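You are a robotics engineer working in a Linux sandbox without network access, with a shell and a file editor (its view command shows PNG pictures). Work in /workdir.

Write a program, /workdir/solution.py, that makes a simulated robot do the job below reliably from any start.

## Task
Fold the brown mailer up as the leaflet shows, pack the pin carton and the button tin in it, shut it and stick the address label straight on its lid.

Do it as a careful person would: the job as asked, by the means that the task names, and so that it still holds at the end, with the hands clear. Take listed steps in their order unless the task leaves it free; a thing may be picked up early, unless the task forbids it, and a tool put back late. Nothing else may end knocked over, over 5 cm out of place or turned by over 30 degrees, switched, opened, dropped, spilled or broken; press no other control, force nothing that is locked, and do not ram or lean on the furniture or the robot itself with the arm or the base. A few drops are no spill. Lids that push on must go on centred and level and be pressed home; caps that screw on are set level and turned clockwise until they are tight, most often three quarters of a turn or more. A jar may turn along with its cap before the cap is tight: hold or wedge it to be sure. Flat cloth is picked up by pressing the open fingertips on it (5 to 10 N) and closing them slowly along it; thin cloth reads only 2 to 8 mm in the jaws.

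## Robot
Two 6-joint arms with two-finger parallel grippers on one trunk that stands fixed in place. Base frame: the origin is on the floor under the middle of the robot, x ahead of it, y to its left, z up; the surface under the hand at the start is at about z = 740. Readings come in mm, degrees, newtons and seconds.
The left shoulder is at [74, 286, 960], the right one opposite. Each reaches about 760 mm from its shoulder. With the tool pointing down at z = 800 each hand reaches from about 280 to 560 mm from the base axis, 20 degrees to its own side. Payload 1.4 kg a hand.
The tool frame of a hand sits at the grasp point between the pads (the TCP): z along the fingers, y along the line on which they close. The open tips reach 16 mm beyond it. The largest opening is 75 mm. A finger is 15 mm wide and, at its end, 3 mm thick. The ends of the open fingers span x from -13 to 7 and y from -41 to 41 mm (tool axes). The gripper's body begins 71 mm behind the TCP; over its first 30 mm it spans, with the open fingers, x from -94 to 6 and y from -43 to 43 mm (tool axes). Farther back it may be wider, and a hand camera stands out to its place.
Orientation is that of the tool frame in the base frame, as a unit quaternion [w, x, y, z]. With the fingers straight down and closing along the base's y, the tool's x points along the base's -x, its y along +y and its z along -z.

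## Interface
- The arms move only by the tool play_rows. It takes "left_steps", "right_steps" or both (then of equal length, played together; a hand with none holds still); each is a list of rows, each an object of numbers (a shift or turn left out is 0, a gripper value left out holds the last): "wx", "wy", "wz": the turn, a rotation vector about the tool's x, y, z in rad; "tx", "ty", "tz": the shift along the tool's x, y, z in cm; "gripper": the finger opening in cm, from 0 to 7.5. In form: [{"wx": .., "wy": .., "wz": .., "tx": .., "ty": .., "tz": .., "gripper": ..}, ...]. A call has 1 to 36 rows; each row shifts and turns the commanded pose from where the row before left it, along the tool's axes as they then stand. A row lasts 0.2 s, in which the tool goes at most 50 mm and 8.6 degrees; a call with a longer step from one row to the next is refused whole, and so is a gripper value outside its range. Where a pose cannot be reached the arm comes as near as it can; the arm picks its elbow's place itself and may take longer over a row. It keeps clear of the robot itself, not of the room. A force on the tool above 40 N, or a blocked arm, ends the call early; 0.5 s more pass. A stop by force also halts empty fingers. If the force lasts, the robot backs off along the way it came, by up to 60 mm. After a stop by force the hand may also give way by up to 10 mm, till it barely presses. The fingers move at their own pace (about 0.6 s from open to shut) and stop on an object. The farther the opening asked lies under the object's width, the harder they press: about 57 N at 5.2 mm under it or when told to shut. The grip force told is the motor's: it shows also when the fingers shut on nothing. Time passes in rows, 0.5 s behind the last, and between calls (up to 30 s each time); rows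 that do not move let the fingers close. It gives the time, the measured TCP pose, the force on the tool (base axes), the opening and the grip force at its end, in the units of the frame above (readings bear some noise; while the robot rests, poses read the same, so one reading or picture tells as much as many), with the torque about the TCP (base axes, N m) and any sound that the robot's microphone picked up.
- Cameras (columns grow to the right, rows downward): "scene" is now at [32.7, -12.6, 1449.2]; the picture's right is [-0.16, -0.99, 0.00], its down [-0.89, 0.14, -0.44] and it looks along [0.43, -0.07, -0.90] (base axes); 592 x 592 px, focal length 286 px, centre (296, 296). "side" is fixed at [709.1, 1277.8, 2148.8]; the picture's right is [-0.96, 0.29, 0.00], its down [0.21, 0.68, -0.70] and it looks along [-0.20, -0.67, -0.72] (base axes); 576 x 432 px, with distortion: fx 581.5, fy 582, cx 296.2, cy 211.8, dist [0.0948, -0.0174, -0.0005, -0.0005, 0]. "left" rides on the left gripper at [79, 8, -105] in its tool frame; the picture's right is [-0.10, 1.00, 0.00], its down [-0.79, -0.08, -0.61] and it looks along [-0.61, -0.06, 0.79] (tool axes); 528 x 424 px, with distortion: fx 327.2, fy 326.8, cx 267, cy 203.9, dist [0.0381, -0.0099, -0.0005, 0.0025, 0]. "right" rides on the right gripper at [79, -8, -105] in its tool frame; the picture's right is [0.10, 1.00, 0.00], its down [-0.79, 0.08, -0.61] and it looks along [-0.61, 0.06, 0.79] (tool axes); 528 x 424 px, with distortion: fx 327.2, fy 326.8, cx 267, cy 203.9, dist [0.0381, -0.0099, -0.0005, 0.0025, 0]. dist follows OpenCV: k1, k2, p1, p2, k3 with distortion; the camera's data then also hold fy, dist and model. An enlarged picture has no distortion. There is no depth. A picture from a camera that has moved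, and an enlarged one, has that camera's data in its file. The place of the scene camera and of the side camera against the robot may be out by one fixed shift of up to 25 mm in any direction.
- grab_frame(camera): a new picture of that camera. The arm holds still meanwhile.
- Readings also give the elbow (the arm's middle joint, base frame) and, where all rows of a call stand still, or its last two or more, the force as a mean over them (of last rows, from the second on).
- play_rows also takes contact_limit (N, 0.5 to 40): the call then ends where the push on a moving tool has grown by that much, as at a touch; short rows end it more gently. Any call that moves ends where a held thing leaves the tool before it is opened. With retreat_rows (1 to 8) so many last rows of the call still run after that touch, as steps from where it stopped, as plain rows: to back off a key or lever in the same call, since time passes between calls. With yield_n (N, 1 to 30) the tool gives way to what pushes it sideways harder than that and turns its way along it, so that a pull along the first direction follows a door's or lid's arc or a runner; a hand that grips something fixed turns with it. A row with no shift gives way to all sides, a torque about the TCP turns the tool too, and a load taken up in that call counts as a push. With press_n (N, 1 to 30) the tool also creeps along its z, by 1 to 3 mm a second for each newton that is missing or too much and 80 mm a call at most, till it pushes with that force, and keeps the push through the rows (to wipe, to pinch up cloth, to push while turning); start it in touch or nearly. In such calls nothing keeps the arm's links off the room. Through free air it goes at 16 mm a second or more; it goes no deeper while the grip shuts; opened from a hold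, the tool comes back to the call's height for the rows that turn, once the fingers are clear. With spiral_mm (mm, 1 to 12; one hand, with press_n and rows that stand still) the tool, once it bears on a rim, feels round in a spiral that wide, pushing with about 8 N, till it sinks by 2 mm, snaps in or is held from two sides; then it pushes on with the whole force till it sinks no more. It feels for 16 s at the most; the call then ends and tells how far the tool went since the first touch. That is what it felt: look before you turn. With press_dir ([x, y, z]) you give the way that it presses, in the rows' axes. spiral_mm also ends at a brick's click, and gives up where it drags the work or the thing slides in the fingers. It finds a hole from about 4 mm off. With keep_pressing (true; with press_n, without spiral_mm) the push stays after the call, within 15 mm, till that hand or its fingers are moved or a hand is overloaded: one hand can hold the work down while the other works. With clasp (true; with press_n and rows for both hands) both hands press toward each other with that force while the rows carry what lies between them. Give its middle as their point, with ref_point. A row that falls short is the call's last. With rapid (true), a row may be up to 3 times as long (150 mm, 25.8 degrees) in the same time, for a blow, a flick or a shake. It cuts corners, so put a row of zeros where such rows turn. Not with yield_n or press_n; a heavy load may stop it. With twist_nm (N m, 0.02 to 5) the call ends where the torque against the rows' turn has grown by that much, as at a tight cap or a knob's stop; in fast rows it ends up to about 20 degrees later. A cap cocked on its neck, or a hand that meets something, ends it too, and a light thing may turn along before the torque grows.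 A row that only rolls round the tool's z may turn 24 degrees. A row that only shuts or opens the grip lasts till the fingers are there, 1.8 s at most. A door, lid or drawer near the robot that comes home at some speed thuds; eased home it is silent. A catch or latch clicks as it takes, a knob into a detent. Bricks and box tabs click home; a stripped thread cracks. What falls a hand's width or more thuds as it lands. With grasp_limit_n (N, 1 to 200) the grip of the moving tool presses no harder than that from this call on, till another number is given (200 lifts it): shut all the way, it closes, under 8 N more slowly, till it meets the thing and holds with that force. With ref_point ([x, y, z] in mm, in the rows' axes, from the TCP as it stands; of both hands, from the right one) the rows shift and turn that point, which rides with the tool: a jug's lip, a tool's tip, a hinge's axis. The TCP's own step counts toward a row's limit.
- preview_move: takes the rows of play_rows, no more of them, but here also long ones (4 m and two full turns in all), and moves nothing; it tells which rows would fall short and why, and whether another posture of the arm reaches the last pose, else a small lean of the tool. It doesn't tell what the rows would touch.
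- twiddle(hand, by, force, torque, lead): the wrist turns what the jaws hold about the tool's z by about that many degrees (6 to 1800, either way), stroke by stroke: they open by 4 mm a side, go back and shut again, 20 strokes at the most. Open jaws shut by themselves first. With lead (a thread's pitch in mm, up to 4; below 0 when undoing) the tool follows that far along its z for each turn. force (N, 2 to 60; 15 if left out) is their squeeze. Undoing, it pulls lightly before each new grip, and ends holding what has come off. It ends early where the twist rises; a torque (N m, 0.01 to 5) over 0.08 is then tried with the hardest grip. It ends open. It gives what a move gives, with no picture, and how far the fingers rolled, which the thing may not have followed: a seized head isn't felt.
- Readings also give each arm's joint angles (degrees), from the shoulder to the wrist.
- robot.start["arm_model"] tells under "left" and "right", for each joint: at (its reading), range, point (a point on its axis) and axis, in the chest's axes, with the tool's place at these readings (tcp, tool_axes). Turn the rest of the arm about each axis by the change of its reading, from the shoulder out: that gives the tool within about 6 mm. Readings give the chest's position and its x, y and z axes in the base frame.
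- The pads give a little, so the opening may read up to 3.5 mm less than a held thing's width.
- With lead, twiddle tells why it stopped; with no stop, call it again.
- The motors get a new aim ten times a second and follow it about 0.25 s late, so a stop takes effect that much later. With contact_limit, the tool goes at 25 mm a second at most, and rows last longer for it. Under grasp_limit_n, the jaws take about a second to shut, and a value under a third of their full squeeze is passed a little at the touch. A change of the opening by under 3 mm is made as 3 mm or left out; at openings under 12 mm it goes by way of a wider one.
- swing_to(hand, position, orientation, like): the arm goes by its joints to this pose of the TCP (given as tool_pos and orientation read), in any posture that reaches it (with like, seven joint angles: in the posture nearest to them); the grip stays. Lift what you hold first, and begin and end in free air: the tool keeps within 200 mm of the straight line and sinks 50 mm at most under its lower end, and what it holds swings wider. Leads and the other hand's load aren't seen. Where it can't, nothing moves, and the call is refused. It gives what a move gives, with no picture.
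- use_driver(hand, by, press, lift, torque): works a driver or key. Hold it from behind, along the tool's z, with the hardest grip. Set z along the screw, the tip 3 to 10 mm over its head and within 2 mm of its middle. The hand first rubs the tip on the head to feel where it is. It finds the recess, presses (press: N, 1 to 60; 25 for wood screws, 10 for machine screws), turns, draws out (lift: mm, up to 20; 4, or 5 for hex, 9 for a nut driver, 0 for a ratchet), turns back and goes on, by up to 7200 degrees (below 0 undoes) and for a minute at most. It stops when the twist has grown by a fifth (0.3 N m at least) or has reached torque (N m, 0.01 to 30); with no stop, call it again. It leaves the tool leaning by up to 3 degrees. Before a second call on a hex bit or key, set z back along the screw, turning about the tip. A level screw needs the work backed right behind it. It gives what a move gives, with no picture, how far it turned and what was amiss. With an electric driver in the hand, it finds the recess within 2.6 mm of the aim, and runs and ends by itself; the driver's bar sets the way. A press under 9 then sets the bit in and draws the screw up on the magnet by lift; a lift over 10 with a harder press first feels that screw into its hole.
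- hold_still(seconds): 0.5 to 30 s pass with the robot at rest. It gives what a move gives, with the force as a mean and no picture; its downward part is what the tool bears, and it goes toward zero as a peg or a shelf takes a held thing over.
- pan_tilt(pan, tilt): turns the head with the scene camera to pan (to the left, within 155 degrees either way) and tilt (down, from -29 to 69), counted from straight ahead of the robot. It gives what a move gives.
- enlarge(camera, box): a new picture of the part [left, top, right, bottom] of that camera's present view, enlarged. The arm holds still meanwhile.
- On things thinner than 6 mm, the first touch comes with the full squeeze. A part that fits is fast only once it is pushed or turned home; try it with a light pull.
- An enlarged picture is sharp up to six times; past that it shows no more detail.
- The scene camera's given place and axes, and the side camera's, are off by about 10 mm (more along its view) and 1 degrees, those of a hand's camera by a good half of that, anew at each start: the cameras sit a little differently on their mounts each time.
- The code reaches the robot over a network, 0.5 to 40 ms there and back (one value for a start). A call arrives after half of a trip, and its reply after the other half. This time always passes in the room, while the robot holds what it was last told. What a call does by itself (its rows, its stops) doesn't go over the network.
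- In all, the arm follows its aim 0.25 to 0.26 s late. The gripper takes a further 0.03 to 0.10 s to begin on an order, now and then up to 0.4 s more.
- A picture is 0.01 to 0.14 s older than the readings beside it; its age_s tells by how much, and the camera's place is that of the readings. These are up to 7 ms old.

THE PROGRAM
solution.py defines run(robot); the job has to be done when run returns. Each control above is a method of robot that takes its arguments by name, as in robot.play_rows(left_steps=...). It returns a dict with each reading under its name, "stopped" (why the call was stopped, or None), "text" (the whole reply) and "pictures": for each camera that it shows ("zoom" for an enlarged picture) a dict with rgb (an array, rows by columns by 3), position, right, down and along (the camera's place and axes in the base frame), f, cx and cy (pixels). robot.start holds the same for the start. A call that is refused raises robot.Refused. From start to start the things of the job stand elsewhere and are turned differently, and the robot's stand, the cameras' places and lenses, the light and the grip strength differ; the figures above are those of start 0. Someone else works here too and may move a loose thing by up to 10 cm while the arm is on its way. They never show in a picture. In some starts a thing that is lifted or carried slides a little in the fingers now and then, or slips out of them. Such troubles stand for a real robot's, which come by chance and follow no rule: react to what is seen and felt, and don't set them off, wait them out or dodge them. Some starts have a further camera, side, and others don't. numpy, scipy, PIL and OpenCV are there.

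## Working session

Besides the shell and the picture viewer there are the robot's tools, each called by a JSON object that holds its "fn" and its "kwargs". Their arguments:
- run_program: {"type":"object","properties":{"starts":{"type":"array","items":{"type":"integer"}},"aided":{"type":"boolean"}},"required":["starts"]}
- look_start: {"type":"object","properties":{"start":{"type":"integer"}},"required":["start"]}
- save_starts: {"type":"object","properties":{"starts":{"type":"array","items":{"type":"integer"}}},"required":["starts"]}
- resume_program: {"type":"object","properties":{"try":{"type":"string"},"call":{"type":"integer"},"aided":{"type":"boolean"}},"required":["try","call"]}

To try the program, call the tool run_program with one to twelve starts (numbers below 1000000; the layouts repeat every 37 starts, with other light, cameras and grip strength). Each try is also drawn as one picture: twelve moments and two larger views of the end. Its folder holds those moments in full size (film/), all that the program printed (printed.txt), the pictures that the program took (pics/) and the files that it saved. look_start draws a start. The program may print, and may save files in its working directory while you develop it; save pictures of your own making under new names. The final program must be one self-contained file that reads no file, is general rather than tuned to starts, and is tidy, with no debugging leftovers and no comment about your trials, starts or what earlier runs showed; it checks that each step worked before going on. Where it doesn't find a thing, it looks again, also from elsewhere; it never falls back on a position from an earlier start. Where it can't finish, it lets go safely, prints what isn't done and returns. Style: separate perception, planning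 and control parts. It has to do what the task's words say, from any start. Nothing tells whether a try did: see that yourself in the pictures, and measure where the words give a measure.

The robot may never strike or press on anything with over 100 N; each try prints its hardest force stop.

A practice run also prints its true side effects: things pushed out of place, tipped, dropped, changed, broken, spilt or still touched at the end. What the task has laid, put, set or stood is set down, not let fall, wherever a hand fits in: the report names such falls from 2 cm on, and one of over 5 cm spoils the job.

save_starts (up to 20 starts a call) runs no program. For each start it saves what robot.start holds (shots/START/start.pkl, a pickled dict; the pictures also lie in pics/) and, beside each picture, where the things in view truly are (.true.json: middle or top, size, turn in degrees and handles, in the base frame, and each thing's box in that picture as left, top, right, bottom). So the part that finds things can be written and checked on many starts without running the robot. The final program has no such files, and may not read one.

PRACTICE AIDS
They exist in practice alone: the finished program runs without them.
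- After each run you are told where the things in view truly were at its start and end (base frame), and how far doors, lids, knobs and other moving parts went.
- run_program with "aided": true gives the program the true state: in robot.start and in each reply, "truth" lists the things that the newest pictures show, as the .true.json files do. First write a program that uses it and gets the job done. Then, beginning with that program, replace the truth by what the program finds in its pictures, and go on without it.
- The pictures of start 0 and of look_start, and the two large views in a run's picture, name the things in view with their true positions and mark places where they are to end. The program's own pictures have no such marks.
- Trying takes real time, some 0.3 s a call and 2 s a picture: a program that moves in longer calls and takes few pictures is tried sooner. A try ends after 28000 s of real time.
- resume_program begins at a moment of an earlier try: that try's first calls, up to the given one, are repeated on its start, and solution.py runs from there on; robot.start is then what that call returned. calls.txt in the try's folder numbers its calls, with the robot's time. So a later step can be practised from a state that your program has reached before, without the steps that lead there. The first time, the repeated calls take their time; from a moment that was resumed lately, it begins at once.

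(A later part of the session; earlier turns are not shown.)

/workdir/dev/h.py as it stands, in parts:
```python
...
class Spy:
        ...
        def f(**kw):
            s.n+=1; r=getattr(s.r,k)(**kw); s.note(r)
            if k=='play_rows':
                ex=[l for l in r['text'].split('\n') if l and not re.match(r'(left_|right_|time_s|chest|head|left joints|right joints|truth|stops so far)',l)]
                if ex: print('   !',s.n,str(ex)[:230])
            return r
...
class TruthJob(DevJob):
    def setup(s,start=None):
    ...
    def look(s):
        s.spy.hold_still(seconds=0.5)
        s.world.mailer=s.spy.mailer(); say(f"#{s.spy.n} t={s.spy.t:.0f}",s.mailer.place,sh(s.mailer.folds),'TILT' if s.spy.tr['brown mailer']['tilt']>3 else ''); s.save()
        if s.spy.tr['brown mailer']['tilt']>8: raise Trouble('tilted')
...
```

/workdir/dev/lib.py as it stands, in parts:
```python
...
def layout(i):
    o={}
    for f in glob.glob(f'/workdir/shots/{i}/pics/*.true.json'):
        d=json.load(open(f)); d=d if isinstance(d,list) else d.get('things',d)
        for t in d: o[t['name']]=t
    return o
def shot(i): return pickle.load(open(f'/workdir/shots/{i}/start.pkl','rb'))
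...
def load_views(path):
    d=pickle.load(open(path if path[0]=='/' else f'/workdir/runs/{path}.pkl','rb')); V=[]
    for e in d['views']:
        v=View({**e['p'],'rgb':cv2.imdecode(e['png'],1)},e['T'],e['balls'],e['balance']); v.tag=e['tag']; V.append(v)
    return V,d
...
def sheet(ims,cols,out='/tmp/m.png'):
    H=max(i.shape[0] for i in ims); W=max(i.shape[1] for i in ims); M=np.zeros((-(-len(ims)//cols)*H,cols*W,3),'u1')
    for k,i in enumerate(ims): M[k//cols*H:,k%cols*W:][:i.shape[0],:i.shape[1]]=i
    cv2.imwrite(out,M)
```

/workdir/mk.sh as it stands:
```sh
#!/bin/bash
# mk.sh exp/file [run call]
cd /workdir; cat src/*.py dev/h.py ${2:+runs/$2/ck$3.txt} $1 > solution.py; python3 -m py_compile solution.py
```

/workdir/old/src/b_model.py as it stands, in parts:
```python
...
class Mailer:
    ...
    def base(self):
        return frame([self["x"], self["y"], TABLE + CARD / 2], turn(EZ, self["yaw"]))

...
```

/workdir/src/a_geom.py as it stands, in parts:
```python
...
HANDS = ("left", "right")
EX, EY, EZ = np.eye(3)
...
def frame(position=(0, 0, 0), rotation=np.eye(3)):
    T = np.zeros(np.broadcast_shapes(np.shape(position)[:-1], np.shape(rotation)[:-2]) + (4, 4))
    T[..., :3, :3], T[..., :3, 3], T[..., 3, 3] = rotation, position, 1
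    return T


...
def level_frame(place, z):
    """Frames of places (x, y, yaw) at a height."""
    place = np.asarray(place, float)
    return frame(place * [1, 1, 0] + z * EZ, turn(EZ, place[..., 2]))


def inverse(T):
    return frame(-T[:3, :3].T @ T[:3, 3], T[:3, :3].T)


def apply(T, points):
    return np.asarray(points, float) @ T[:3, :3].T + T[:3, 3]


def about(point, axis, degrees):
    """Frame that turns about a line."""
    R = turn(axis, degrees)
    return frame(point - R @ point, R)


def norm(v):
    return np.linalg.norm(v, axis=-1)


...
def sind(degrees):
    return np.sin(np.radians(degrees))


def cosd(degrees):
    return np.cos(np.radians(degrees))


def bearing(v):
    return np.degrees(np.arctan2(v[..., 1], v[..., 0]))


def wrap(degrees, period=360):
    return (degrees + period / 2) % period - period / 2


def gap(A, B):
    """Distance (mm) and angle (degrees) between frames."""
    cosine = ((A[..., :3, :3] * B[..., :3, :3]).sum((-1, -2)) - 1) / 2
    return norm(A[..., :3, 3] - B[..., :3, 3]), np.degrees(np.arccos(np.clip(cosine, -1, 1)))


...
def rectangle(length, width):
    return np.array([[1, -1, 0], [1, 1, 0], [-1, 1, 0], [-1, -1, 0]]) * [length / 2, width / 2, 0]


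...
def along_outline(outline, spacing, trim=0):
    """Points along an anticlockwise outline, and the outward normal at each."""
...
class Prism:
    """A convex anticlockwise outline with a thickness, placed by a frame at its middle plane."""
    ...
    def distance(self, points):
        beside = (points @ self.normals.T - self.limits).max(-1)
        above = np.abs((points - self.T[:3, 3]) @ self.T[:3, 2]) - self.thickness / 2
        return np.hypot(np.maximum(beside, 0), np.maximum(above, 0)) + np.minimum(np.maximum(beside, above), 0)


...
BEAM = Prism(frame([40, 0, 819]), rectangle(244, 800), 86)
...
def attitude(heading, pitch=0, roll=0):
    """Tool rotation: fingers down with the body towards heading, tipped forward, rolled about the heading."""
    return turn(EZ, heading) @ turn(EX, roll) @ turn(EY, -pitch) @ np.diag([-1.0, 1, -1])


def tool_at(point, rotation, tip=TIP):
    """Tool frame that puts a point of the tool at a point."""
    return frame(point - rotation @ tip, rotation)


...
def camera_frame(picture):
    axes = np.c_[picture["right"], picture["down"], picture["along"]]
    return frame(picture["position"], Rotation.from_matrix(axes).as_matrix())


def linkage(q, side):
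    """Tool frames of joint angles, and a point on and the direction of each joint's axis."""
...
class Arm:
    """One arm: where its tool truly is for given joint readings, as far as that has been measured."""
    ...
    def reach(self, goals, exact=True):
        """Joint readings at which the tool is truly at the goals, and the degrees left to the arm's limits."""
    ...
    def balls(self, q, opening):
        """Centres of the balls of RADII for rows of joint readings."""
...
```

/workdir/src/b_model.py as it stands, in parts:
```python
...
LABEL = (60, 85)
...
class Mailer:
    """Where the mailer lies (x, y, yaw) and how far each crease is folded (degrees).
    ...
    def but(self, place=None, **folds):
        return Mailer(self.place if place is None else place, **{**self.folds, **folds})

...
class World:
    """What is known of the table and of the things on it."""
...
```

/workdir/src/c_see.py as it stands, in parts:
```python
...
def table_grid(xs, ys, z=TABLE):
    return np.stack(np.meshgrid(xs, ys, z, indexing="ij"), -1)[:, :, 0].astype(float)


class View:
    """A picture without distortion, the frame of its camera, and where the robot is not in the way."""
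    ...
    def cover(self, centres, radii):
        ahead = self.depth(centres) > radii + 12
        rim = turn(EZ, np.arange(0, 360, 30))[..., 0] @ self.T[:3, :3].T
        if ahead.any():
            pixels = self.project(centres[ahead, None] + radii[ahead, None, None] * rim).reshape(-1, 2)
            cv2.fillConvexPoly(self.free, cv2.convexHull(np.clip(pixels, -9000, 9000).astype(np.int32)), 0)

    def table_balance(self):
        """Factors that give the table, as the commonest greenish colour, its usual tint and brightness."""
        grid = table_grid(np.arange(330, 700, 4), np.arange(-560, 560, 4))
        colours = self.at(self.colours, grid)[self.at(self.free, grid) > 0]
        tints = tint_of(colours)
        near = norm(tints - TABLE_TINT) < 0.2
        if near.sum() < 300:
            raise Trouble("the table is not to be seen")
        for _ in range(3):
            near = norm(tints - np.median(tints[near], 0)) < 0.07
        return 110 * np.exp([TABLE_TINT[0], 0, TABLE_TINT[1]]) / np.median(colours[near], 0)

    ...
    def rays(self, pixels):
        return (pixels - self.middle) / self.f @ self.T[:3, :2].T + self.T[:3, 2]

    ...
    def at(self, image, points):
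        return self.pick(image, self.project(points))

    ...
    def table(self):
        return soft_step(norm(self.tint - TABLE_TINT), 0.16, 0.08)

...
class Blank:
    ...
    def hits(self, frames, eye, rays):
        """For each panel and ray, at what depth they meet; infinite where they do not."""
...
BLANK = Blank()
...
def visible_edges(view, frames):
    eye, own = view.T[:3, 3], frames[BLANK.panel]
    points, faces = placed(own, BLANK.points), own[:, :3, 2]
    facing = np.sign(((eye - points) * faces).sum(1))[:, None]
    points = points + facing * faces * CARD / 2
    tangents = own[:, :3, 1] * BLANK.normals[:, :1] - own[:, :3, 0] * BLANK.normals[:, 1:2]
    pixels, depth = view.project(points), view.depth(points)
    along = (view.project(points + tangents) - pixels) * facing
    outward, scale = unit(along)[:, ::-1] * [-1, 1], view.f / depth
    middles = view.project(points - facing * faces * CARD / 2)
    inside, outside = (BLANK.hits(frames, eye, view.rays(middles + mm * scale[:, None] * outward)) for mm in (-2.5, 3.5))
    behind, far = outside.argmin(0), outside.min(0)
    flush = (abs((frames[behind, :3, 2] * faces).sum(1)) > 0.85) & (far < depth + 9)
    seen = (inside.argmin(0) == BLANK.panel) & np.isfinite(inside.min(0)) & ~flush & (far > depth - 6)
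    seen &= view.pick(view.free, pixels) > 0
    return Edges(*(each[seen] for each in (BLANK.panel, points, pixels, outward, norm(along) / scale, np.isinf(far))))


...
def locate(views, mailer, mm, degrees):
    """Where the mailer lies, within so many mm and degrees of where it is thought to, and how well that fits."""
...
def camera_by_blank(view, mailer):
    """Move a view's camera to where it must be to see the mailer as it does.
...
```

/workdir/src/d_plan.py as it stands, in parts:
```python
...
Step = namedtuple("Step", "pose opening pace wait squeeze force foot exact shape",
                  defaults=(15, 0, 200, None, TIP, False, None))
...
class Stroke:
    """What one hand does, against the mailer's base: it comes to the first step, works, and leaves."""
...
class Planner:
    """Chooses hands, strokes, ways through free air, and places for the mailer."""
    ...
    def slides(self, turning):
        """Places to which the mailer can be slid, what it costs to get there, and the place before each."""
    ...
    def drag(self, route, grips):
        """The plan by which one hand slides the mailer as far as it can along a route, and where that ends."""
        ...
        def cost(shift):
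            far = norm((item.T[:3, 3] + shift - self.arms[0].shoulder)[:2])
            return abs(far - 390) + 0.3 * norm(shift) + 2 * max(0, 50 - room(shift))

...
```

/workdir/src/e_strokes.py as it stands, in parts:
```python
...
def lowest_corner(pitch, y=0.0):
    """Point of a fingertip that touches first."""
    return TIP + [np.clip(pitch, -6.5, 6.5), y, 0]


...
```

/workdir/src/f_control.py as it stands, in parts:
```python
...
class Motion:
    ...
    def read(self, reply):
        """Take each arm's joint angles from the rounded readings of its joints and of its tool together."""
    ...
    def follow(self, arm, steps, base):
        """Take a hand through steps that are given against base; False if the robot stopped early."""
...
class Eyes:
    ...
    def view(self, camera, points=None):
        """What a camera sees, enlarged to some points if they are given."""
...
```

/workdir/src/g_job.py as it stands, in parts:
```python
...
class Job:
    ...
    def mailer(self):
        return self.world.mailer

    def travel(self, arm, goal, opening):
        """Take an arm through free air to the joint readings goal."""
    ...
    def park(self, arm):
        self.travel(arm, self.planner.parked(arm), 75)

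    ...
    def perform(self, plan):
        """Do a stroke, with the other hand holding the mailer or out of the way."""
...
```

View /tmp/m.png

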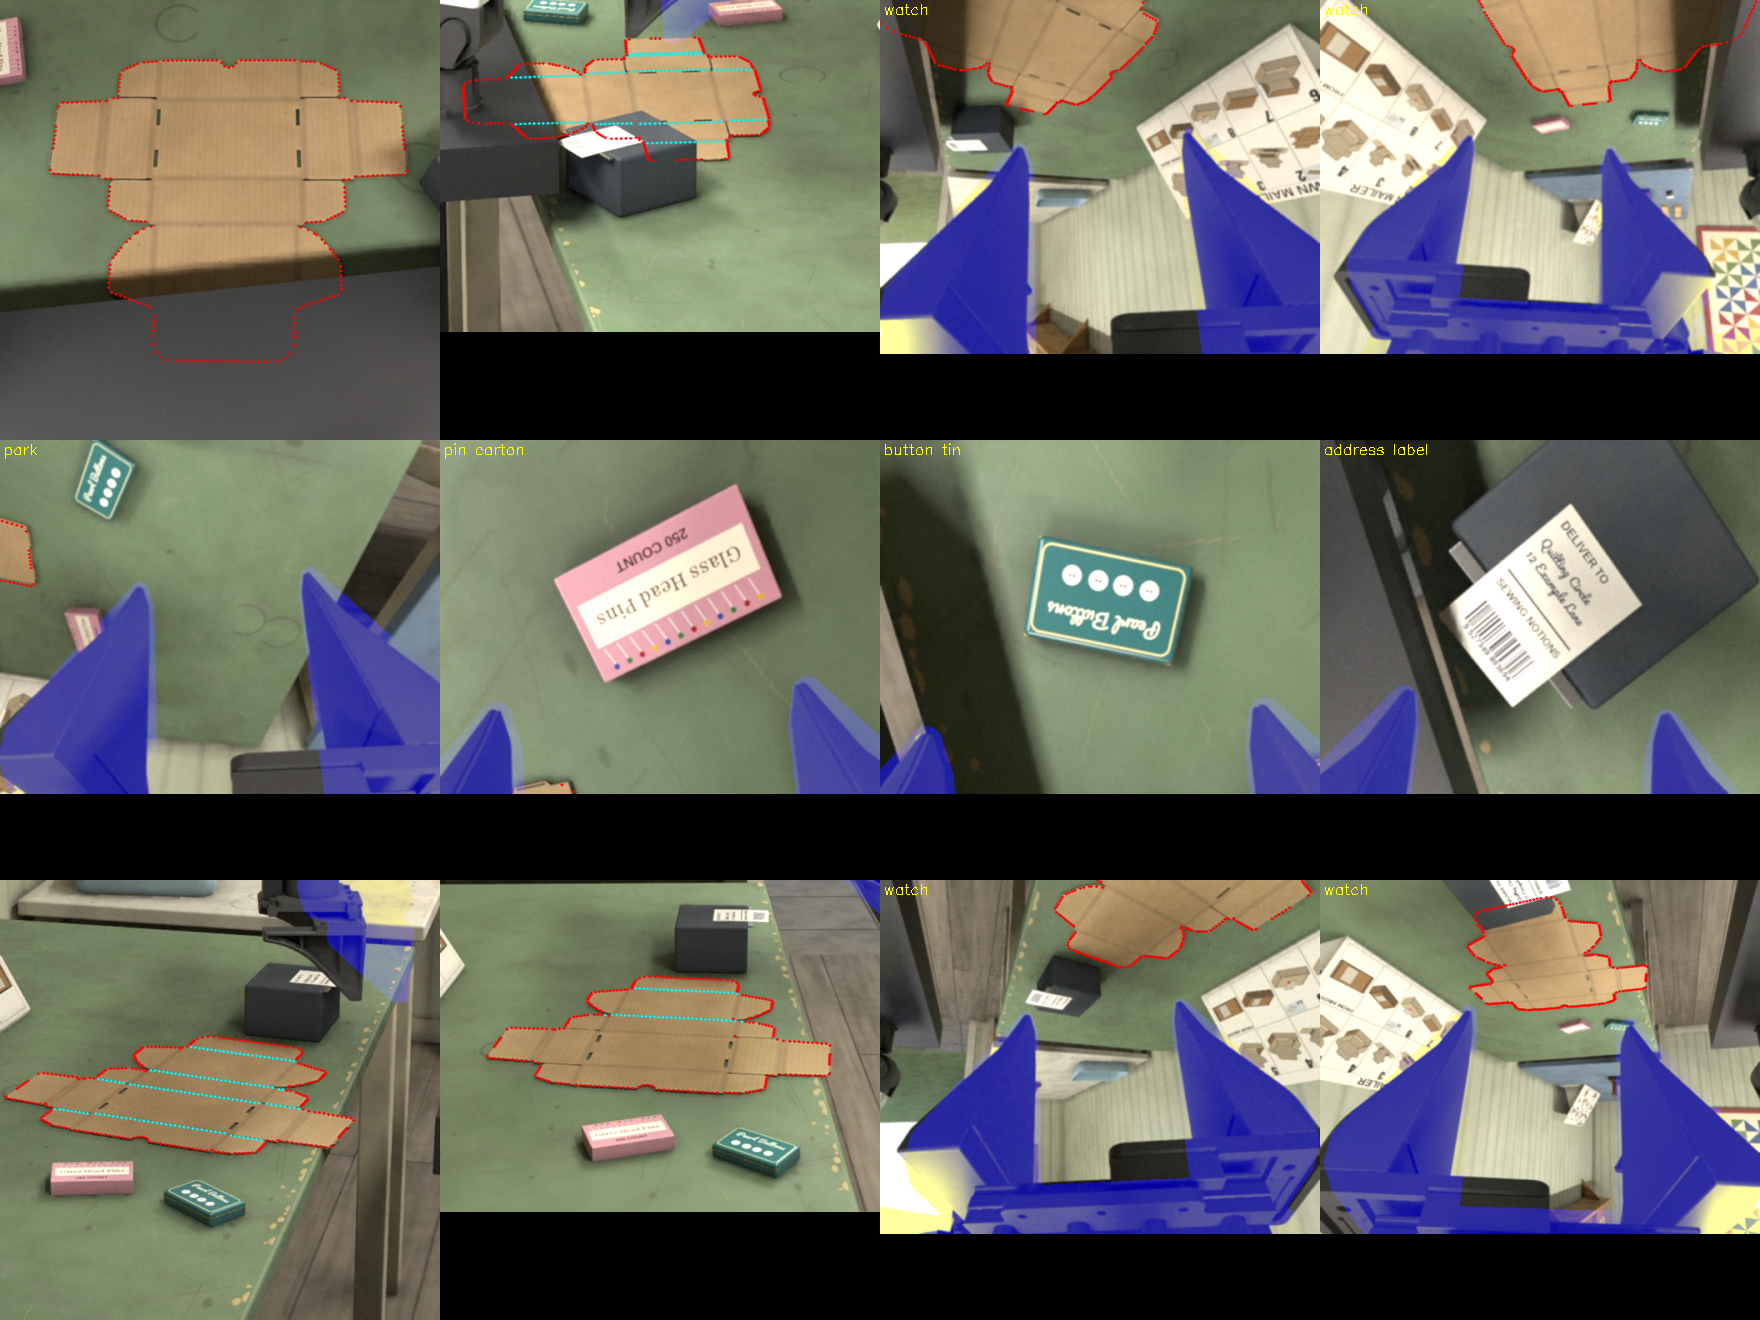

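```bash
cd /workdir && python3 - <<'E'
p='/workdir/src/c_see.py'; s=open(p).read()
s=s.replace('''    inside, outside = (BLANK.hits(frames, eye, view.rays(middles + mm * scale[:, None] * outward)) for mm in (-2.5, 3.5))
    behind, far = outside.argmin(0), outside.min(0)
    flush = (abs((frames[behind, :3, 2] * faces).sum(1)) > 0.85) & (far < depth + 9)
''','''    inside, outside = (BLANK.hits(frames, eye, view.rays(middles + mm * scale[:, None] * outward)) for mm in (-2.5, 3.5))
    behind, far = frames[outside.argmin(0), :3], outside.min(0)
    flush = (abs((behind[..., 2] * faces).sum(1)) > 0.85) & (abs(((points - behind[..., 3]) * behind[..., 2]).sum(1)) < 3)
    flush &= np.isfinite(far)
''')
s=s.replace('''    def table_balance(self):''','''    def hide(self, solids, point):
        """Leave out of account what is covered by those solids that stand before a point."""
        for solid in solids:
            if norm((solid.T[:2, 3] - self.T[:2, 3])) < norm(point[:2] - self.T[:2, 3]):
                rim = np.vstack([solid.outline, along_outline(solid.outline, 40)[0]])
                corners = apply(solid.T, np.vstack([rim + side * solid.thickness / 2 * EZ for side in (-1, 1)]))
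                self.cover(corners, np.full(len(corners), 3))

    def table_balance(self):''')
s+='''

# =========================================================================== perception: the other things

def looks_like(view, name):
    """Where a view shows the colour of an item, or of paper."""
    red, blue = np.moveaxis(view.tint, -1, 0)
    if name == "pin carton":
        return (red > 0.2) & (blue > -0.12) & (view.colours[..., 0] > 60)
    if name == "button tin":
        return (red < -0.35) & (blue > -0.22) & (view.colours[..., 1] > 30)
    return (view.colours[..., 2] > 115) & (red - blue < 0.3) & (red > -0.06)


def find_patch(view, name, size, plane, within):
    """Frame of a rectangle of a thing's colour in a plane, near its origin, and how far (mm) its sides are from size."""
    cell = max(0.5, within / 250)
    steps = np.arange(-within, within, cell)
    mask = view.at(looks_like(view, name), apply(plane, table_grid(steps, steps, 0))).astype(np.uint8)
    mask = cv2.morphologyEx(mask, cv2.MORPH_OPEN, np.ones((2, 2)))
    count, groups = cv2.connectedComponents(cv2.dilate(mask, np.ones((int(6 / cell),) * 2)))
    found = []
    for group in range(1, count):
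        cells = np.argwhere((groups == group) & (mask > 0))
        if len(cells) * cell ** 2 > 0.08 * np.prod(size):
            middle, sides, yaw = cv2.minAreaRect(steps[cells].astype(np.float32))
            if (sides[0] > sides[1]) != (size[0] > size[1]):
                sides, yaw = sides[::-1], yaw + 90
            found.append((plane @ level_frame([*middle, wrap(yaw, 180)], 0), abs(np.subtract(sides, size)).max()))
    return min(found, key=lambda each: each[1], default=(None, np.inf))


def table_chart(views):
    """Cells of the table's plane, those in which some view shows the table, and those in which one shows paper."""
    grid = table_grid(np.arange(100, 1000, 4), np.arange(-640, 640, 4))
    bare = np.any([view.at(view.table, grid) > 0.6 for view in views], 0).astype(np.uint8)
    bare = cv2.morphologyEx(cv2.morphologyEx(bare, cv2.MORPH_OPEN, np.ones((3, 9))), cv2.MORPH_CLOSE, np.ones((3, 7)))
    return grid, bare > 0, np.any([view.at(looks_like(view, "paper"), grid) for view in views], 0)


def find_table_edge(views):
    """The table's near edge, as a line (x, y, offset) with its normal pointing onto the table."""
    grid, bare, _ = table_chart(views)
    firsts = grid[bare.argmax(0), np.arange(bare.shape[1])][bare.any(0)]
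    lines = np.array([[cosd(skew), sind(skew), -x] for skew in range(-16, 17) for x in range(110, 460, 3)])
    behind = lines[:, :2] @ firsts[:, :2].T + lines[:, 2:]
    return lines[((abs(behind) < 7).sum(1) - (behind < -12).sum(1)).argmax()]


def find_leaflet(views):
    """A solid round the leaflet, which stands on the table and leans back."""
    grid, bare, paper = table_chart(views)
    covered = cv2.morphologyEx((paper & ~bare & (grid[..., 0] > 520)).astype(np.uint8), cv2.MORPH_OPEN, np.ones((3, 3)))
    count, groups, sizes, _ = cv2.connectedComponentsWithStats(covered)
    if count < 2 or sizes[1:, cv2.CC_STAT_AREA].max() < 900:
        return None
    cells = grid[groups == 1 + sizes[1:, cv2.CC_STAT_AREA].argmax()]
    outline = cells[cv2.convexHull(cells[:, :2].astype(np.float32), returnPoints=False).ravel()]
    foot = outline[outline[:, 0].argmin()]
    return Prism(about(foot, EY, 15) @ frame(foot + 110 * EZ), outline - foot, 380)
'''
open(p,'w').write(s)
E
cat > /tmp/a.py <<'E'
exec(open('/workdir/dev/lib.py').read())
ims=[]
for n in (8,2):
    V,d=load_views(f'098_start{n}/survey'); m=Mailer(d['place']); tr=d['tr']; b=tr['brown mailer']; G=Mailer([*b['centre'][:2],b['yaw']]).base@inverse(m.base)
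    for k in (0,2,6,7):
        v=V[k]; T0=v.T; v.hide([BEAM],m.base[:3,3])
        if k<6: v.T=m.base@inverse(locate([v],m,60,0)[0].base)@v.T
        ok=camera_by_blank(v,m) is not None; c=m.base[:3,3]; print(k,ok,apply(inverse(v.T),c)-apply(inverse(T0),c),gap(v.T,T0)[1].round(2))
        if k<6: V[k+1].T=v.T
    for name,col,size,z in (('pin carton','pin carton',(90,52),748.5),('button tin','button tin',(80,50),748.5),('address label','paper',LABEL,815)):
        for v in V[1::2][:2]+V[4:]:
            close=v.tag==name
            T,e=find_patch(v,col,size,frame([*tr[name]['centre'][:2],z]) if close else frame([450,330*np.sign(tr[name]['centre'][1]),z]),90 if close else 330)
            if T is not None: T=G@T; print(' ',name,v.tag,(T[:3,3]-tr[name]['centre'])[:2],wrap(bearing(T[:3,0])-tr[name]['yaw'],180).round(1),e.round(1))
    W=[V[1],V[3]]+V[4:8]; print(find_table_edge(W)); L=find_leaflet(W); print(L and (L.T[:3,3],len(L.outline)))
    g,b,p=table_chart(W); ims.append(np.dstack([0*b,b,p&~b]).astype('u1')[::-1,::-1]*200)
for i in range(37):
    st=shot(i); A=[Arm(st,h) for h in HANDS]; W=[]
    for c in ('scene','side'):
        if c in st['pictures']: p=st['pictures'][c]; W.append(View(p,camera_frame(p),[a.balls(a.q,75)[0] for a in A]))
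    W=W[:1]; e=find_table_edge(W); L=find_leaflet(W); print(i,round(bearing(e)),-e[2],L and (L.T@[0,0,-110,1])[:2],end=' | ')
    g,b,p=table_chart(W); im=np.dstack([0*b,b,p&~b]).astype('u1')*200; im[abs(g[...,:2]@e[:2]+e[2])<2]=255
    if L: im[...,0]=np.where(L.distance(g+5*EZ)<=0,255,im[...,0])
    if i<18: ims.append(im[::-1,::-1])
sheet(ims,5)
E
python3 /tmp/a.py
```

```text
0 True [  7.   -0.7 -24.9] 1.53
2 True [-58.2  -6.7   0. ] 1.35
6 True [ 1.8 -1.6 -2.9] 0.49
7 True [-1.  -1.  -1.8] 0.56
  pin carton scene [3.3 1.8] -0.9 10.2
  pin carton side [  4.8 -14.8] 0.3 12.7
  pin carton park [-16.1 -12.9] -39.9 15.0
  pin carton watch [4.2 3.3] -0.6 27.1
  pin carton pin carton [2.1 1.7] -0.7 2.8
  button tin scene [6.8 7.5] -0.6 9.7
  button tin side [ -5.1 -22.2] -2.4 11.6
  button tin park [-0.8  4.4] -2.4 5.1
  button tin button tin [0.9 3.2] -1.0 1.1
  address label scene [-1.   0.7] -1.0 4.7
  address label side [-1.   3.2] 88.4 31.2
  address label park [1.5 2.1] -1.0 5.8
  address label watch [ 543.7 -240. ] -86.3 21.0
  address label watch [447.5 128.1] -8.8 40.2
  address label address label [-4.   0.4] 88.5 25.8
[   1.   -0. -164.]
(array([ 696.5, -224. ,  846.3]), 8)
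0 True [-48.2  -2.8 -19.4] 0.6
2 True [ -3.3 -10.5   8.1] 0.41
6 True [-0.5 -1.2 -1.9] 0.1
7 True [-0.6  0.4 -2.3] 0.25
  pin carton scene [ 0.2 -0.5] 0.7 37.1
  pin carton side [-3.2 -0.4] -1.1 30.4
  pin carton park [-5.   2.9] 1.3 12.6
  pin carton watch [ -3.9 -15.9] -23.2 24.3
  pin carton pin carton [-2.   1.6] 1.2 3.2
  pin carton button tin [-31.5  10.7] 2.4 49.9
  button tin scene [-4.2 -1. ] -6.9 22.5
  button tin side [-3.8 -1.3] -2.3 13.2
  button tin park [-6.5  2.3] 0.0 0.6
  button tin watch [ -1.2 -34.3] -3.3 49.4
  button tin button tin [-3.6  1.9] 0.2 1.0
  address label scene [14.2 -2.5] -89.7 18.6
  address label side [ 0.9 -0.8] -86.0 33.7
  address label watch [ 4.1 -0.3] -0.1 7.6
  address label watch [ 4.9 11.8] -1.5 16.3
  address label address label [ 4.2 -1.5] 0.5 1.1
[   1.    0. -302.]
(array([848.5, -68. , 846.3]), 13)
0 -1 212.0 [708. 636.] | 1 1 269.0 [812. 252.] | 2 1 353.0 [ 876. -120.] | 3 0 299.0 [776. 136.] | 4 1 197.0 [ 668. -148.] | 5 0 206.0 [ 664. -168.] | 6 -1 200.0 [ 576. -600.] | 7 0 311.0 [792. 304.] | 8 0 200.0 [704. -48.] | 9 0 200.0 [688. 368.] | 10 1 224.0 [ 700. -308.] | 11 -1 290.0 [772. 288.] | 12 1 224.0 [720. 220.] | 13 0 206.0 [ 624. -540.] | 14 1 323.0 [860. 312.] | 15 1 203.0 [692. 256.] | 16 0 206.0 [600. -84.] | 17 -1 299.0 [ 544. -632.] | 18 1 200.0 [612. 268.] | 19 0 260.0 [732. 332.] | 20 0 236.0 [804. 236.] | 21 0 308.0 [ 592. -592.] | 22 0 272.0 [ 712. -636.] | 23 -1 311.0 [804.  84.] | 24 0 218.0 [ 720. -152.] | 25 0 227.0 [ 680. -636.] | 26 -1 257.0 [784. 228.] | 27 0 206.0 [728.   8.] | 28 0 320.0 [840.  32.] | 29 0 242.0 [724. 216.] | 30 0 299.0 [776. -12.] | 31 1 278.0 [816. 124.] | 32 -1 227.0 [ 628. -636.] | 33 0 194.0 [680. 424.] | 34 1 188.0 [568. 176.] | 35 0 311.0 [740. 364.] | 36 -1 275.0 [760. 136.]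 | 
```

View /tmp/m.png

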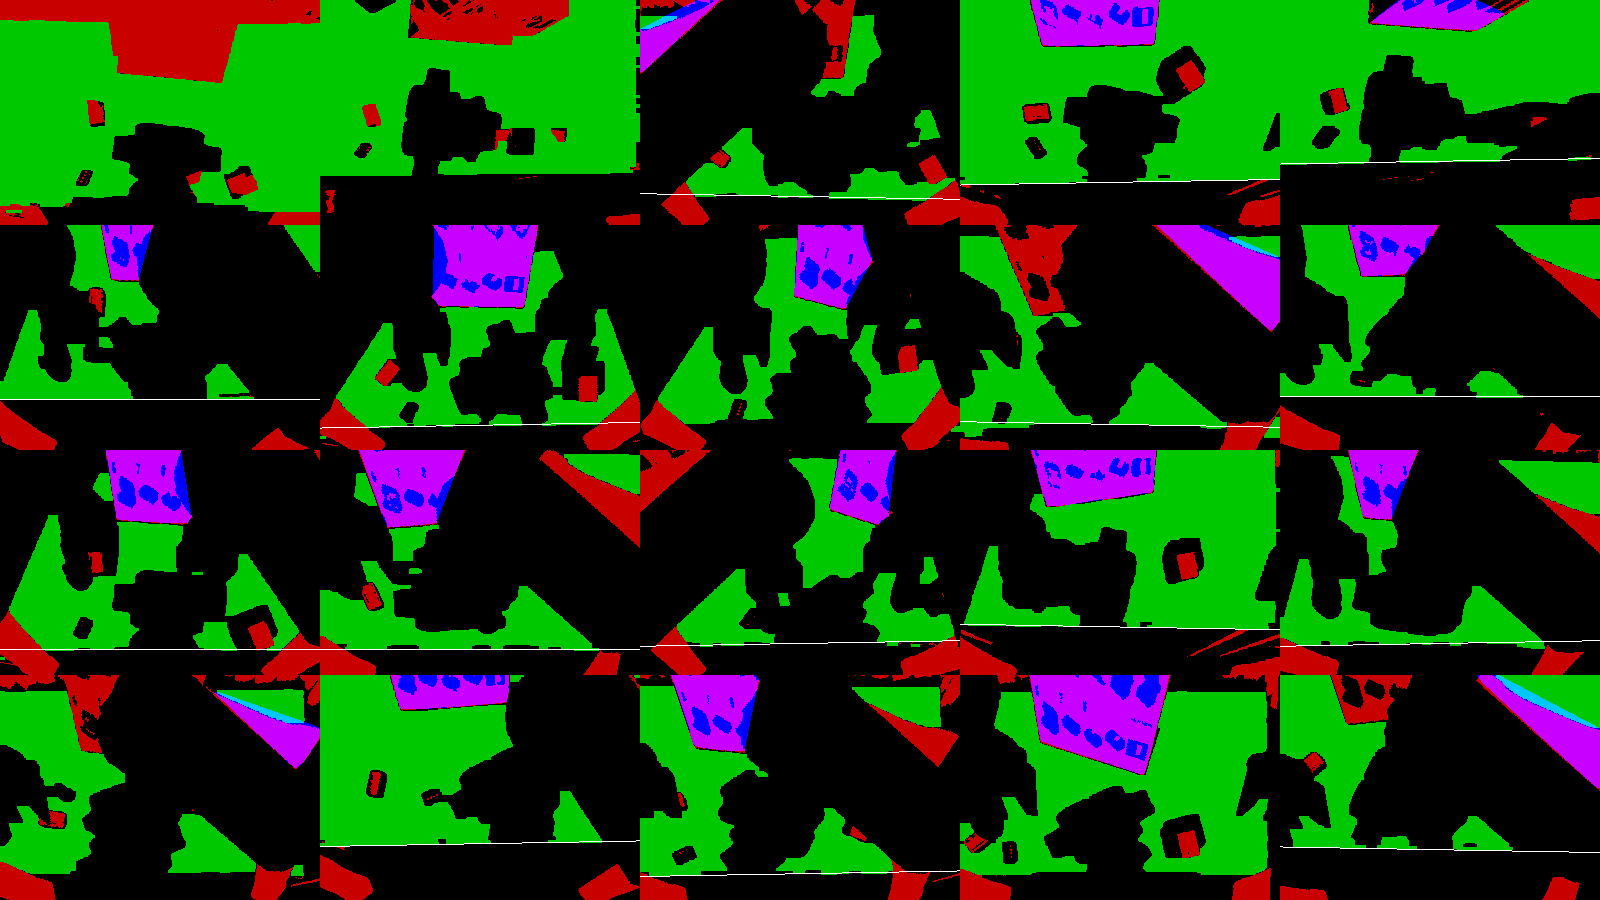

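```bash
cd /workdir && python3 - <<'E'
p='/workdir/src/c_see.py'; s=open(p).read()
a=s.index('    mask = cv2.morphologyEx(mask, cv2.MORPH_OPEN, np.ones((2, 2)))'); b=s.index('            if (sides[0] > sides[1])')
s=s[:a]+'''    small, large = (cv2.getStructuringElement(cv2.MORPH_ELLIPSE, (int(mm / cell) | 1,) * 2) for mm in (5, 11))
    cv2.fillPoly(mask, outlines(cv2.morphologyEx(mask, cv2.MORPH_CLOSE, small)), 1)
    found = []
    for outline in outlines(cv2.morphologyEx(mask, cv2.MORPH_OPEN, large)):
        if cv2.contourArea(outline) * cell ** 2 > 0.1 * np.prod(size):
            middle, sides, yaw = cv2.minAreaRect(steps[outline[:, 0, ::-1]].astype(np.float32, order="C"))
'''+s[b:]
s=s.replace('''def find_patch(''','''def outlines(mask):
    return cv2.findContours(mask, cv2.RETR_EXTERNAL, cv2.CHAIN_APPROX_SIMPLE)[0]


def find_patch(''')
s=s.replace('''    outline = cells[cv2.convexHull(cells''','''    cells = cells[cells[:, 0] < cells[:, 0].min() + 140]
    outline = cells[cv2.convexHull(cells''')
s=s.replace("(grid[..., 0] > 520)).astype","(grid[..., 0] > 520) & (abs(grid[..., 1]) < 480)).astype")
open(p,'w').write(s)
E
cat >> dev/lib.py <<'E'
def offline(i):
    st=shot(i);tr=layout(i);W=World(); A=[Arm(st,h) for h in HANDS]; V=[]; b=tr['brown mailer']; W.mailer=m=Mailer([*b['centre'][:2],b['yaw']])
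    for c,p in st['pictures'].items():
        if c in HANDS: continue
        v=View(p,camera_frame(p),[a.balls(a.q,75)[0] for a in A])
        for a in A: v.cover(np.linspace(*linkage(a.q,a.side)[1][1:3],5),np.full(5,75.)); v.cover(a.balls(a.q,75)[0,52:],np.full(5,70.))
        m2,sh=locate([v],m,60,0); v.T=m.base@inverse(m2.base)@v.T; V.append(v)
    W.edge=find_table_edge(V[:1]); W.things['leaflet']=find_leaflet(V)
    for n in ('pin carton','button tin'):
        if n in tr: t=tr[n]; W.things[n]=Prism(level_frame([*t['centre'][:2],t['yaw']],748.5),rectangle(*t['size'][:2]),17)
    if 'address label' in tr: t=tr['address label']; W.label=level_frame([*t['centre'][:2],t['yaw']],815); W.things['feeder']=Prism(W.label@frame([0,28,-37.5]),rectangle(120,143),75)
    return W,Planner(W,A)
def topview(W,ms=(),text=''):
    im=np.zeros((200,300,3),'u1'); f=lambda P:(np.c_[(675-P[:,1])/4.5,(930-P[:,0])/4.5]*8).astype('i4')
    im[:int((930+W.edge[2])/4.5)]=(40,70,40)
    for n,s in W.things.items():
        if s: cv2.fillPoly(im,[f(apply(s.T,s.outline-(110*EZ if n=='leaflet' else 0)))],(200,200,200),8,3)
    for m,c in zip(ms,[(60,120,190),(0,255,255),(255,255,0),(255,0,255)]*9):
        for s in m.solids: cv2.polylines(im,[f(apply(m.base@s.T,s.outline))],True,c,1,8,3)
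    cv2.putText(im,text,(3,14),0,.5,(0,255,255),1); return im
E
cat > /tmp/a.py <<'E'
exec(open('/workdir/dev/lib.py').read())
ims=[]
for i in range(37):
    W,P=offline(i); places,cost,before=P.slides(True)
    c=cost+2*np.hypot(norm(places[:,:2]-P.HANDY[:2]),12*wrap(places[:,2]+90)); k=c.argmin()
    ims.append(topview(W,[W.mailer,W.mailer.but(places[k])],f'{i} {places[k].astype(int)} {cost[k]:.0f} {len(W.things)}'))
sheet(ims,6)
E
python3 /tmp/a.py
cat > exp/p2.py <<'E'
JOB=TruthJob
def main(j,spy):
    j.setup(); W=j.world; W.edge=np.array([1,0,-270.]); W.things['leaflet']=Prism(frame([850,30,880]),rectangle(60,420),280)
    for spot,F,d in ((122,10,[-20,0,-40]),(186,10,[20,0,40]),(152,10,[-20,0,-40]),(122,5,[20,0,40]),(122,5,[-60,0,0]),(122,16,[40,0,-40])):
        m=j.mailer; S=[]
        for x,heading,pitch in product((-spot,spot),(0,180,20,-20,160,200) if spot!=152 else (90,-90,60,-60,120,-120),(8,22)):
            R, tip = attitude(heading, pitch), lowest_corner(pitch); y=0; opening=75
            tips = np.array([x, y, 0]) + np.outer([-1, 1], R[:, 1]) * (opening / 2 + 7)
            def at(z, back=0):
                return tool_at(np.array([x, y, z]) - back * R[:, 2], R, tip)
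            above, on = Step(at(25, 50), opening, 25), Step(at(1), opening, 5)
            S.append(Stroke([above, Step(at(8), opening, 25), on, on._replace(force=-F * EZ, foot=tip)],[on, Step(at(12), opening, 8), above], tips, (), -pitch))
        r=j.planner.drag(np.linspace(m.place,m.place+d,6),S)
        if not r: print('none'); continue
        j.perform(r[0]); j.look(); print('  >>',spot,F,'want',r[1]-m.place,'got',j.mailer.place-m.place)
E
./mk.sh exp/p2.py
```

```text
(no output)
```

View /tmp/m.png

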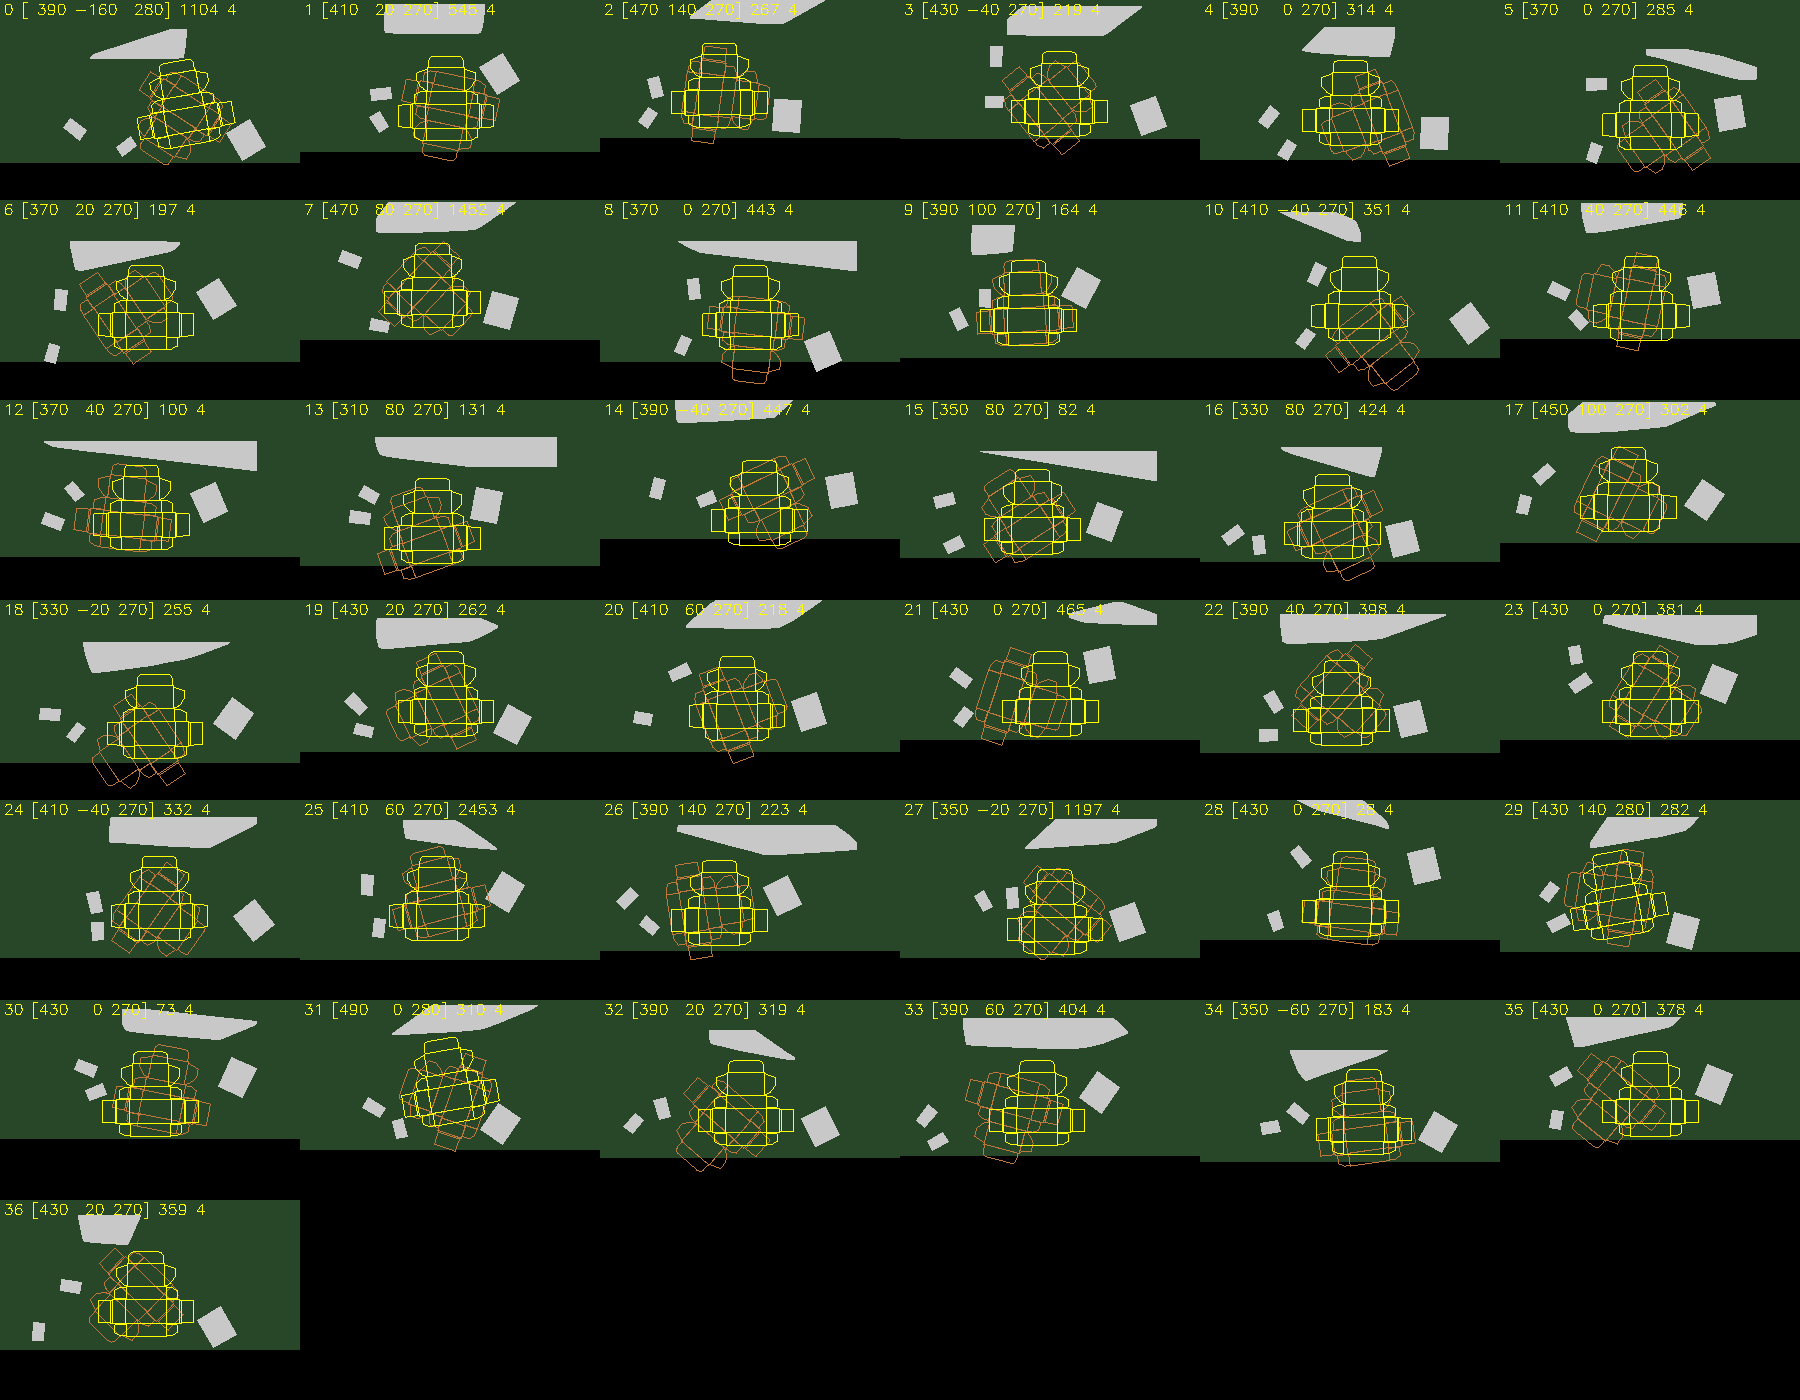

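{"fn": "run_program", "kwargs": {"starts": [1], "aided": true}}

```text
start 1: the program ran to its end; ended at 95 s after 27 calls; force stops 0; side effects: none; picture: runs/099_start1/film.png
truly, at the start (base frame, mm): brown mailer middle [483.0, -1.0, 741.0], turned 78.0 degrees; pin carton middle [509.0, 314.0, 748.0], turned -84.0 degrees; brown mailer inside top [479.0, 0.0, 743.0], turned 78.0 degrees; button tin middle [382.0, 321.0, 748.0], turned 32.0 degrees; address label middle [576.0, -236.0, 815.0], turned -57.0 degrees; brown mailer left inner wall middle [444.0, -183.0, 741.0], turned to 0.0 degrees (shut 90.0, open 0.0); brown mailer left wall top middle [451.0, -152.0, 741.0], turned to 0.0 degrees (shut 90.0, open 0.0); brown mailer left back ear middle [380.0, -95.0, 741.0], turned to 0.0 degrees (shut 90.0, open 0.0); brown mailer left outer wall middle [458.0, -120.0, 741.0], turned to -0.0 degrees (shut 90.0, open 0.0); brown mailer left lid wing middle [300.0, -67.0, 741.0], turned to 0.0 degrees (shut 90.0, open 0.0); label feeder middle [610.0, -214.0, 777.0], turned -57.0 degrees
truly, at the end (base frame, mm): brown mailer middle [474.0, 35.0, 742.0], turned 39.0 degrees; pin carton middle [509.0, 314.0, 748.0], turned -84.0 degrees; brown mailer inside top [471.0, 38.0, 743.0], turned 39.0 degrees; button tin middle [386.0, 327.0, 748.0], turned 34.0 degrees; address label middle [576.0, -236.0, 815.0], turned -57.0 degrees; brown mailer left outer wall middle [378.0, -42.0, 742.0], turned to -0.0 degrees (shut 90.0, open 0.0); brown mailer left wall top middle [353.0, -62.0, 742.0], turned to 0.2 degrees (shut 90.0, open 0.0); brown mailer left inner wall middle [328.0, -82.0, 742.0], turned to 0.0 degrees (shut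 90.0, open 0.0); brown mailer left back ear middle [334.0, 28.0, 742.0], turned to 0.3 degrees (shut 90.0, open 0.0); brown mailer left front ear middle [436.0, -100.0, 742.0], turned to 0.1 degrees (shut 90.0, open 0.0); brown mailer back wall middle [422.0, 100.0, 742.0], turned to 0.0 degrees (shut 90.0, open 0.0); brown mailer front wall middle [525.0, -30.0, 742.0], turned to 0.0 degrees (shut 90.0, open 0.0); brown mailer left lid wing middle [290.0, 99.0, 742.0], turned to 0.0 degrees (shut 90.0, open 0.0); brown mailer lid middle [371.0, 163.0, 742.0], turned to -0.0 degrees (shut 90.0, open 0.0); brown mailer right outer wall middle [569.0, 111.0, 741.0], turned to 0.0 degrees (shut 90.0, open 0.0); brown mailer right back ear middle [512.0, 170.0, 742.0], turned to 0.0 degrees (shut 90.0, open 0.0)
truly, parts that move: brown mailer left inner wall turns from 90 (shut) to 0 (open) degrees: 0 at the start, 0 to 0 on the way, 0 at the end; brown mailer left wall top turns from 90 (shut) to 0 (open) degrees: 0 at the start, 0 to 0.2 on the way, 0.2 at the end; brown mailer left back ear turns from 90 (shut) to 0 (open) degrees: 0 at the start, 0 to 0.3 on the way, 0.3 at the end; brown mailer left outer wall turns from 90 (shut) to 0 (open) degrees: -0 at the start, -0 to -0 on the way, -0 at the end; brown mailer left lid wing turns from 90 (shut) to 0 (open) degrees: 0 at the start, 0 to 0 on the way, 0 at the end; brown mailer right lid wing turns from 90 (shut) to 0 (open) degrees: 0 at the start, 0 to 0 on the way, 0 at the end; brown mailer right back ear turns from 90 (shut) to 0 (open) degrees: 0 at the start, 0 to 0 on the way, 0 at the end; brown mailer left front ear turns from 90 (shut) to 0 (open) degrees: -0 at the start, -0 to 0.1 on the way, 0.1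 at the end
  do right z=[ 0.1  0.  -1. ] at=[-125.    0.   91.] n=14  cpu=1
#5 t=16 [451.  15.  53.]  
  >> 122 10 want [-20.   0. -40.] got [-32.  16. -25.]
  do right z=[ 0.1  0.  -1. ] at=[-189.    0.   91.] n=14  cpu=1
#9 t=28 [480.  14.  69.]  
  >> 186 10 want [20.  0. 40.] got [29. -1. 16.]
  do right z=[ 0.  -0.1 -1. ] at=[-152.    3.   91.] n=14  cpu=1
#13 t=44 [450.  26.  44.]  
  >> 152 10 want [-20.   0. -40.] got [-30.  12. -25.]
  do right z=[ 0.1  0.  -1. ] at=[-125.    0.   91.] n=14  cpu=1
#17 t=58 [478.  21.  62.]  
  >> 122 5 want [20.  0. 40.] got [28. -5. 18.]
  do left z=[ 0.1  0.  -1. ] at=[119.   0.  91.] n=14  cpu=1
#22 t=76 [445.  20.  66.]  
  >> 122 5 want [-60.   0.   0.] got [-33.  -1.   4.]
  do right z=[ 0.1  0.  -1. ] at=[-125.    0.   91.] n=14  cpu=2
#27 t=95 [474.  35.  39.]  
  >> 122 16 want [ 40.   0. -40.] got [ 29.  15. -27.]
real 102 cpu 2
```

```bash
cd /workdir && cat > exp/p2.py <<'E'
JOB=TruthJob
def main(j,spy):
    j.setup(); W=j.world; a=j.arms[1]; j.park(j.arms[0]); sg=1
    for pitch,F,pace,roll,op in ((0,12,10,0,75),(-12,12,10,0,75),(-30,12,10,0,75),(22,12,10,0,75),(40,12,10,0,75),(8,12,25,0,75),(8,12,3,0,75),(8,12,10,12,75),(8,12,10,0,0),(8,25,10,0,75)):
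      for d in ([40*sg,0,0],[0,0,25*sg]):
        m=spy.mailer(); c=apply(m.base,[122,0,0]); tip=lowest_corner(pitch,-op/2 if roll else 0)
        hd=m.place[2]+(180 if pitch>=0 else 0)
        def at(z,s=0,**k): return Step(tool_at(c+[d[0]*s,0,z],attitude(hd+d[2]*s,pitch,-roll),tip),op,foot=tip,**k)
        if a.reach(at(50).pose)[1]<2 or a.reach(at(0,1).pose)[1]<0: print('no',pitch); continue
        j.travel(a,a.reach(at(50).pose)[0],op); I=np.eye(4); f=-F*EZ; g=f+.35*F*np.sign(d[0])*EX
        j.motion.follow(a,[at(8,exact=True),at(1,pace=5),at(1,force=f,pace=5)],I); T0=a.pose; F0=j.motion.reply['right_ft_force']
        j.motion.follow(a,[at(1,force=g,pace=5)]+[at(1,s,force=g,pace=50) for s in np.linspace(0,1,int(50/pace)+1)[1:]],I); T1=a.pose; F1=j.motion.reply['right_ft_force']; m1=spy.mailer()
        j.motion.follow(a,[at(1,1,force=f,pace=5),at(1,1),at(50,1)],I); m2=spy.mailer(); W.mailer=m2
        print(pitch,F,pace,roll,op,d,'hand',(apply(T1,tip)-apply(T0,tip))[:2],round(wrap(bearing(T1[:3,1])-bearing(T0[:3,1]))),'card',(apply(m2.base,[122,0,0])-c)[:2],m2.place[2]-m.place[2],np.round(F1))
      sg=-sg
E
./mk.sh exp/p2.py
```

```text
(no output)
```

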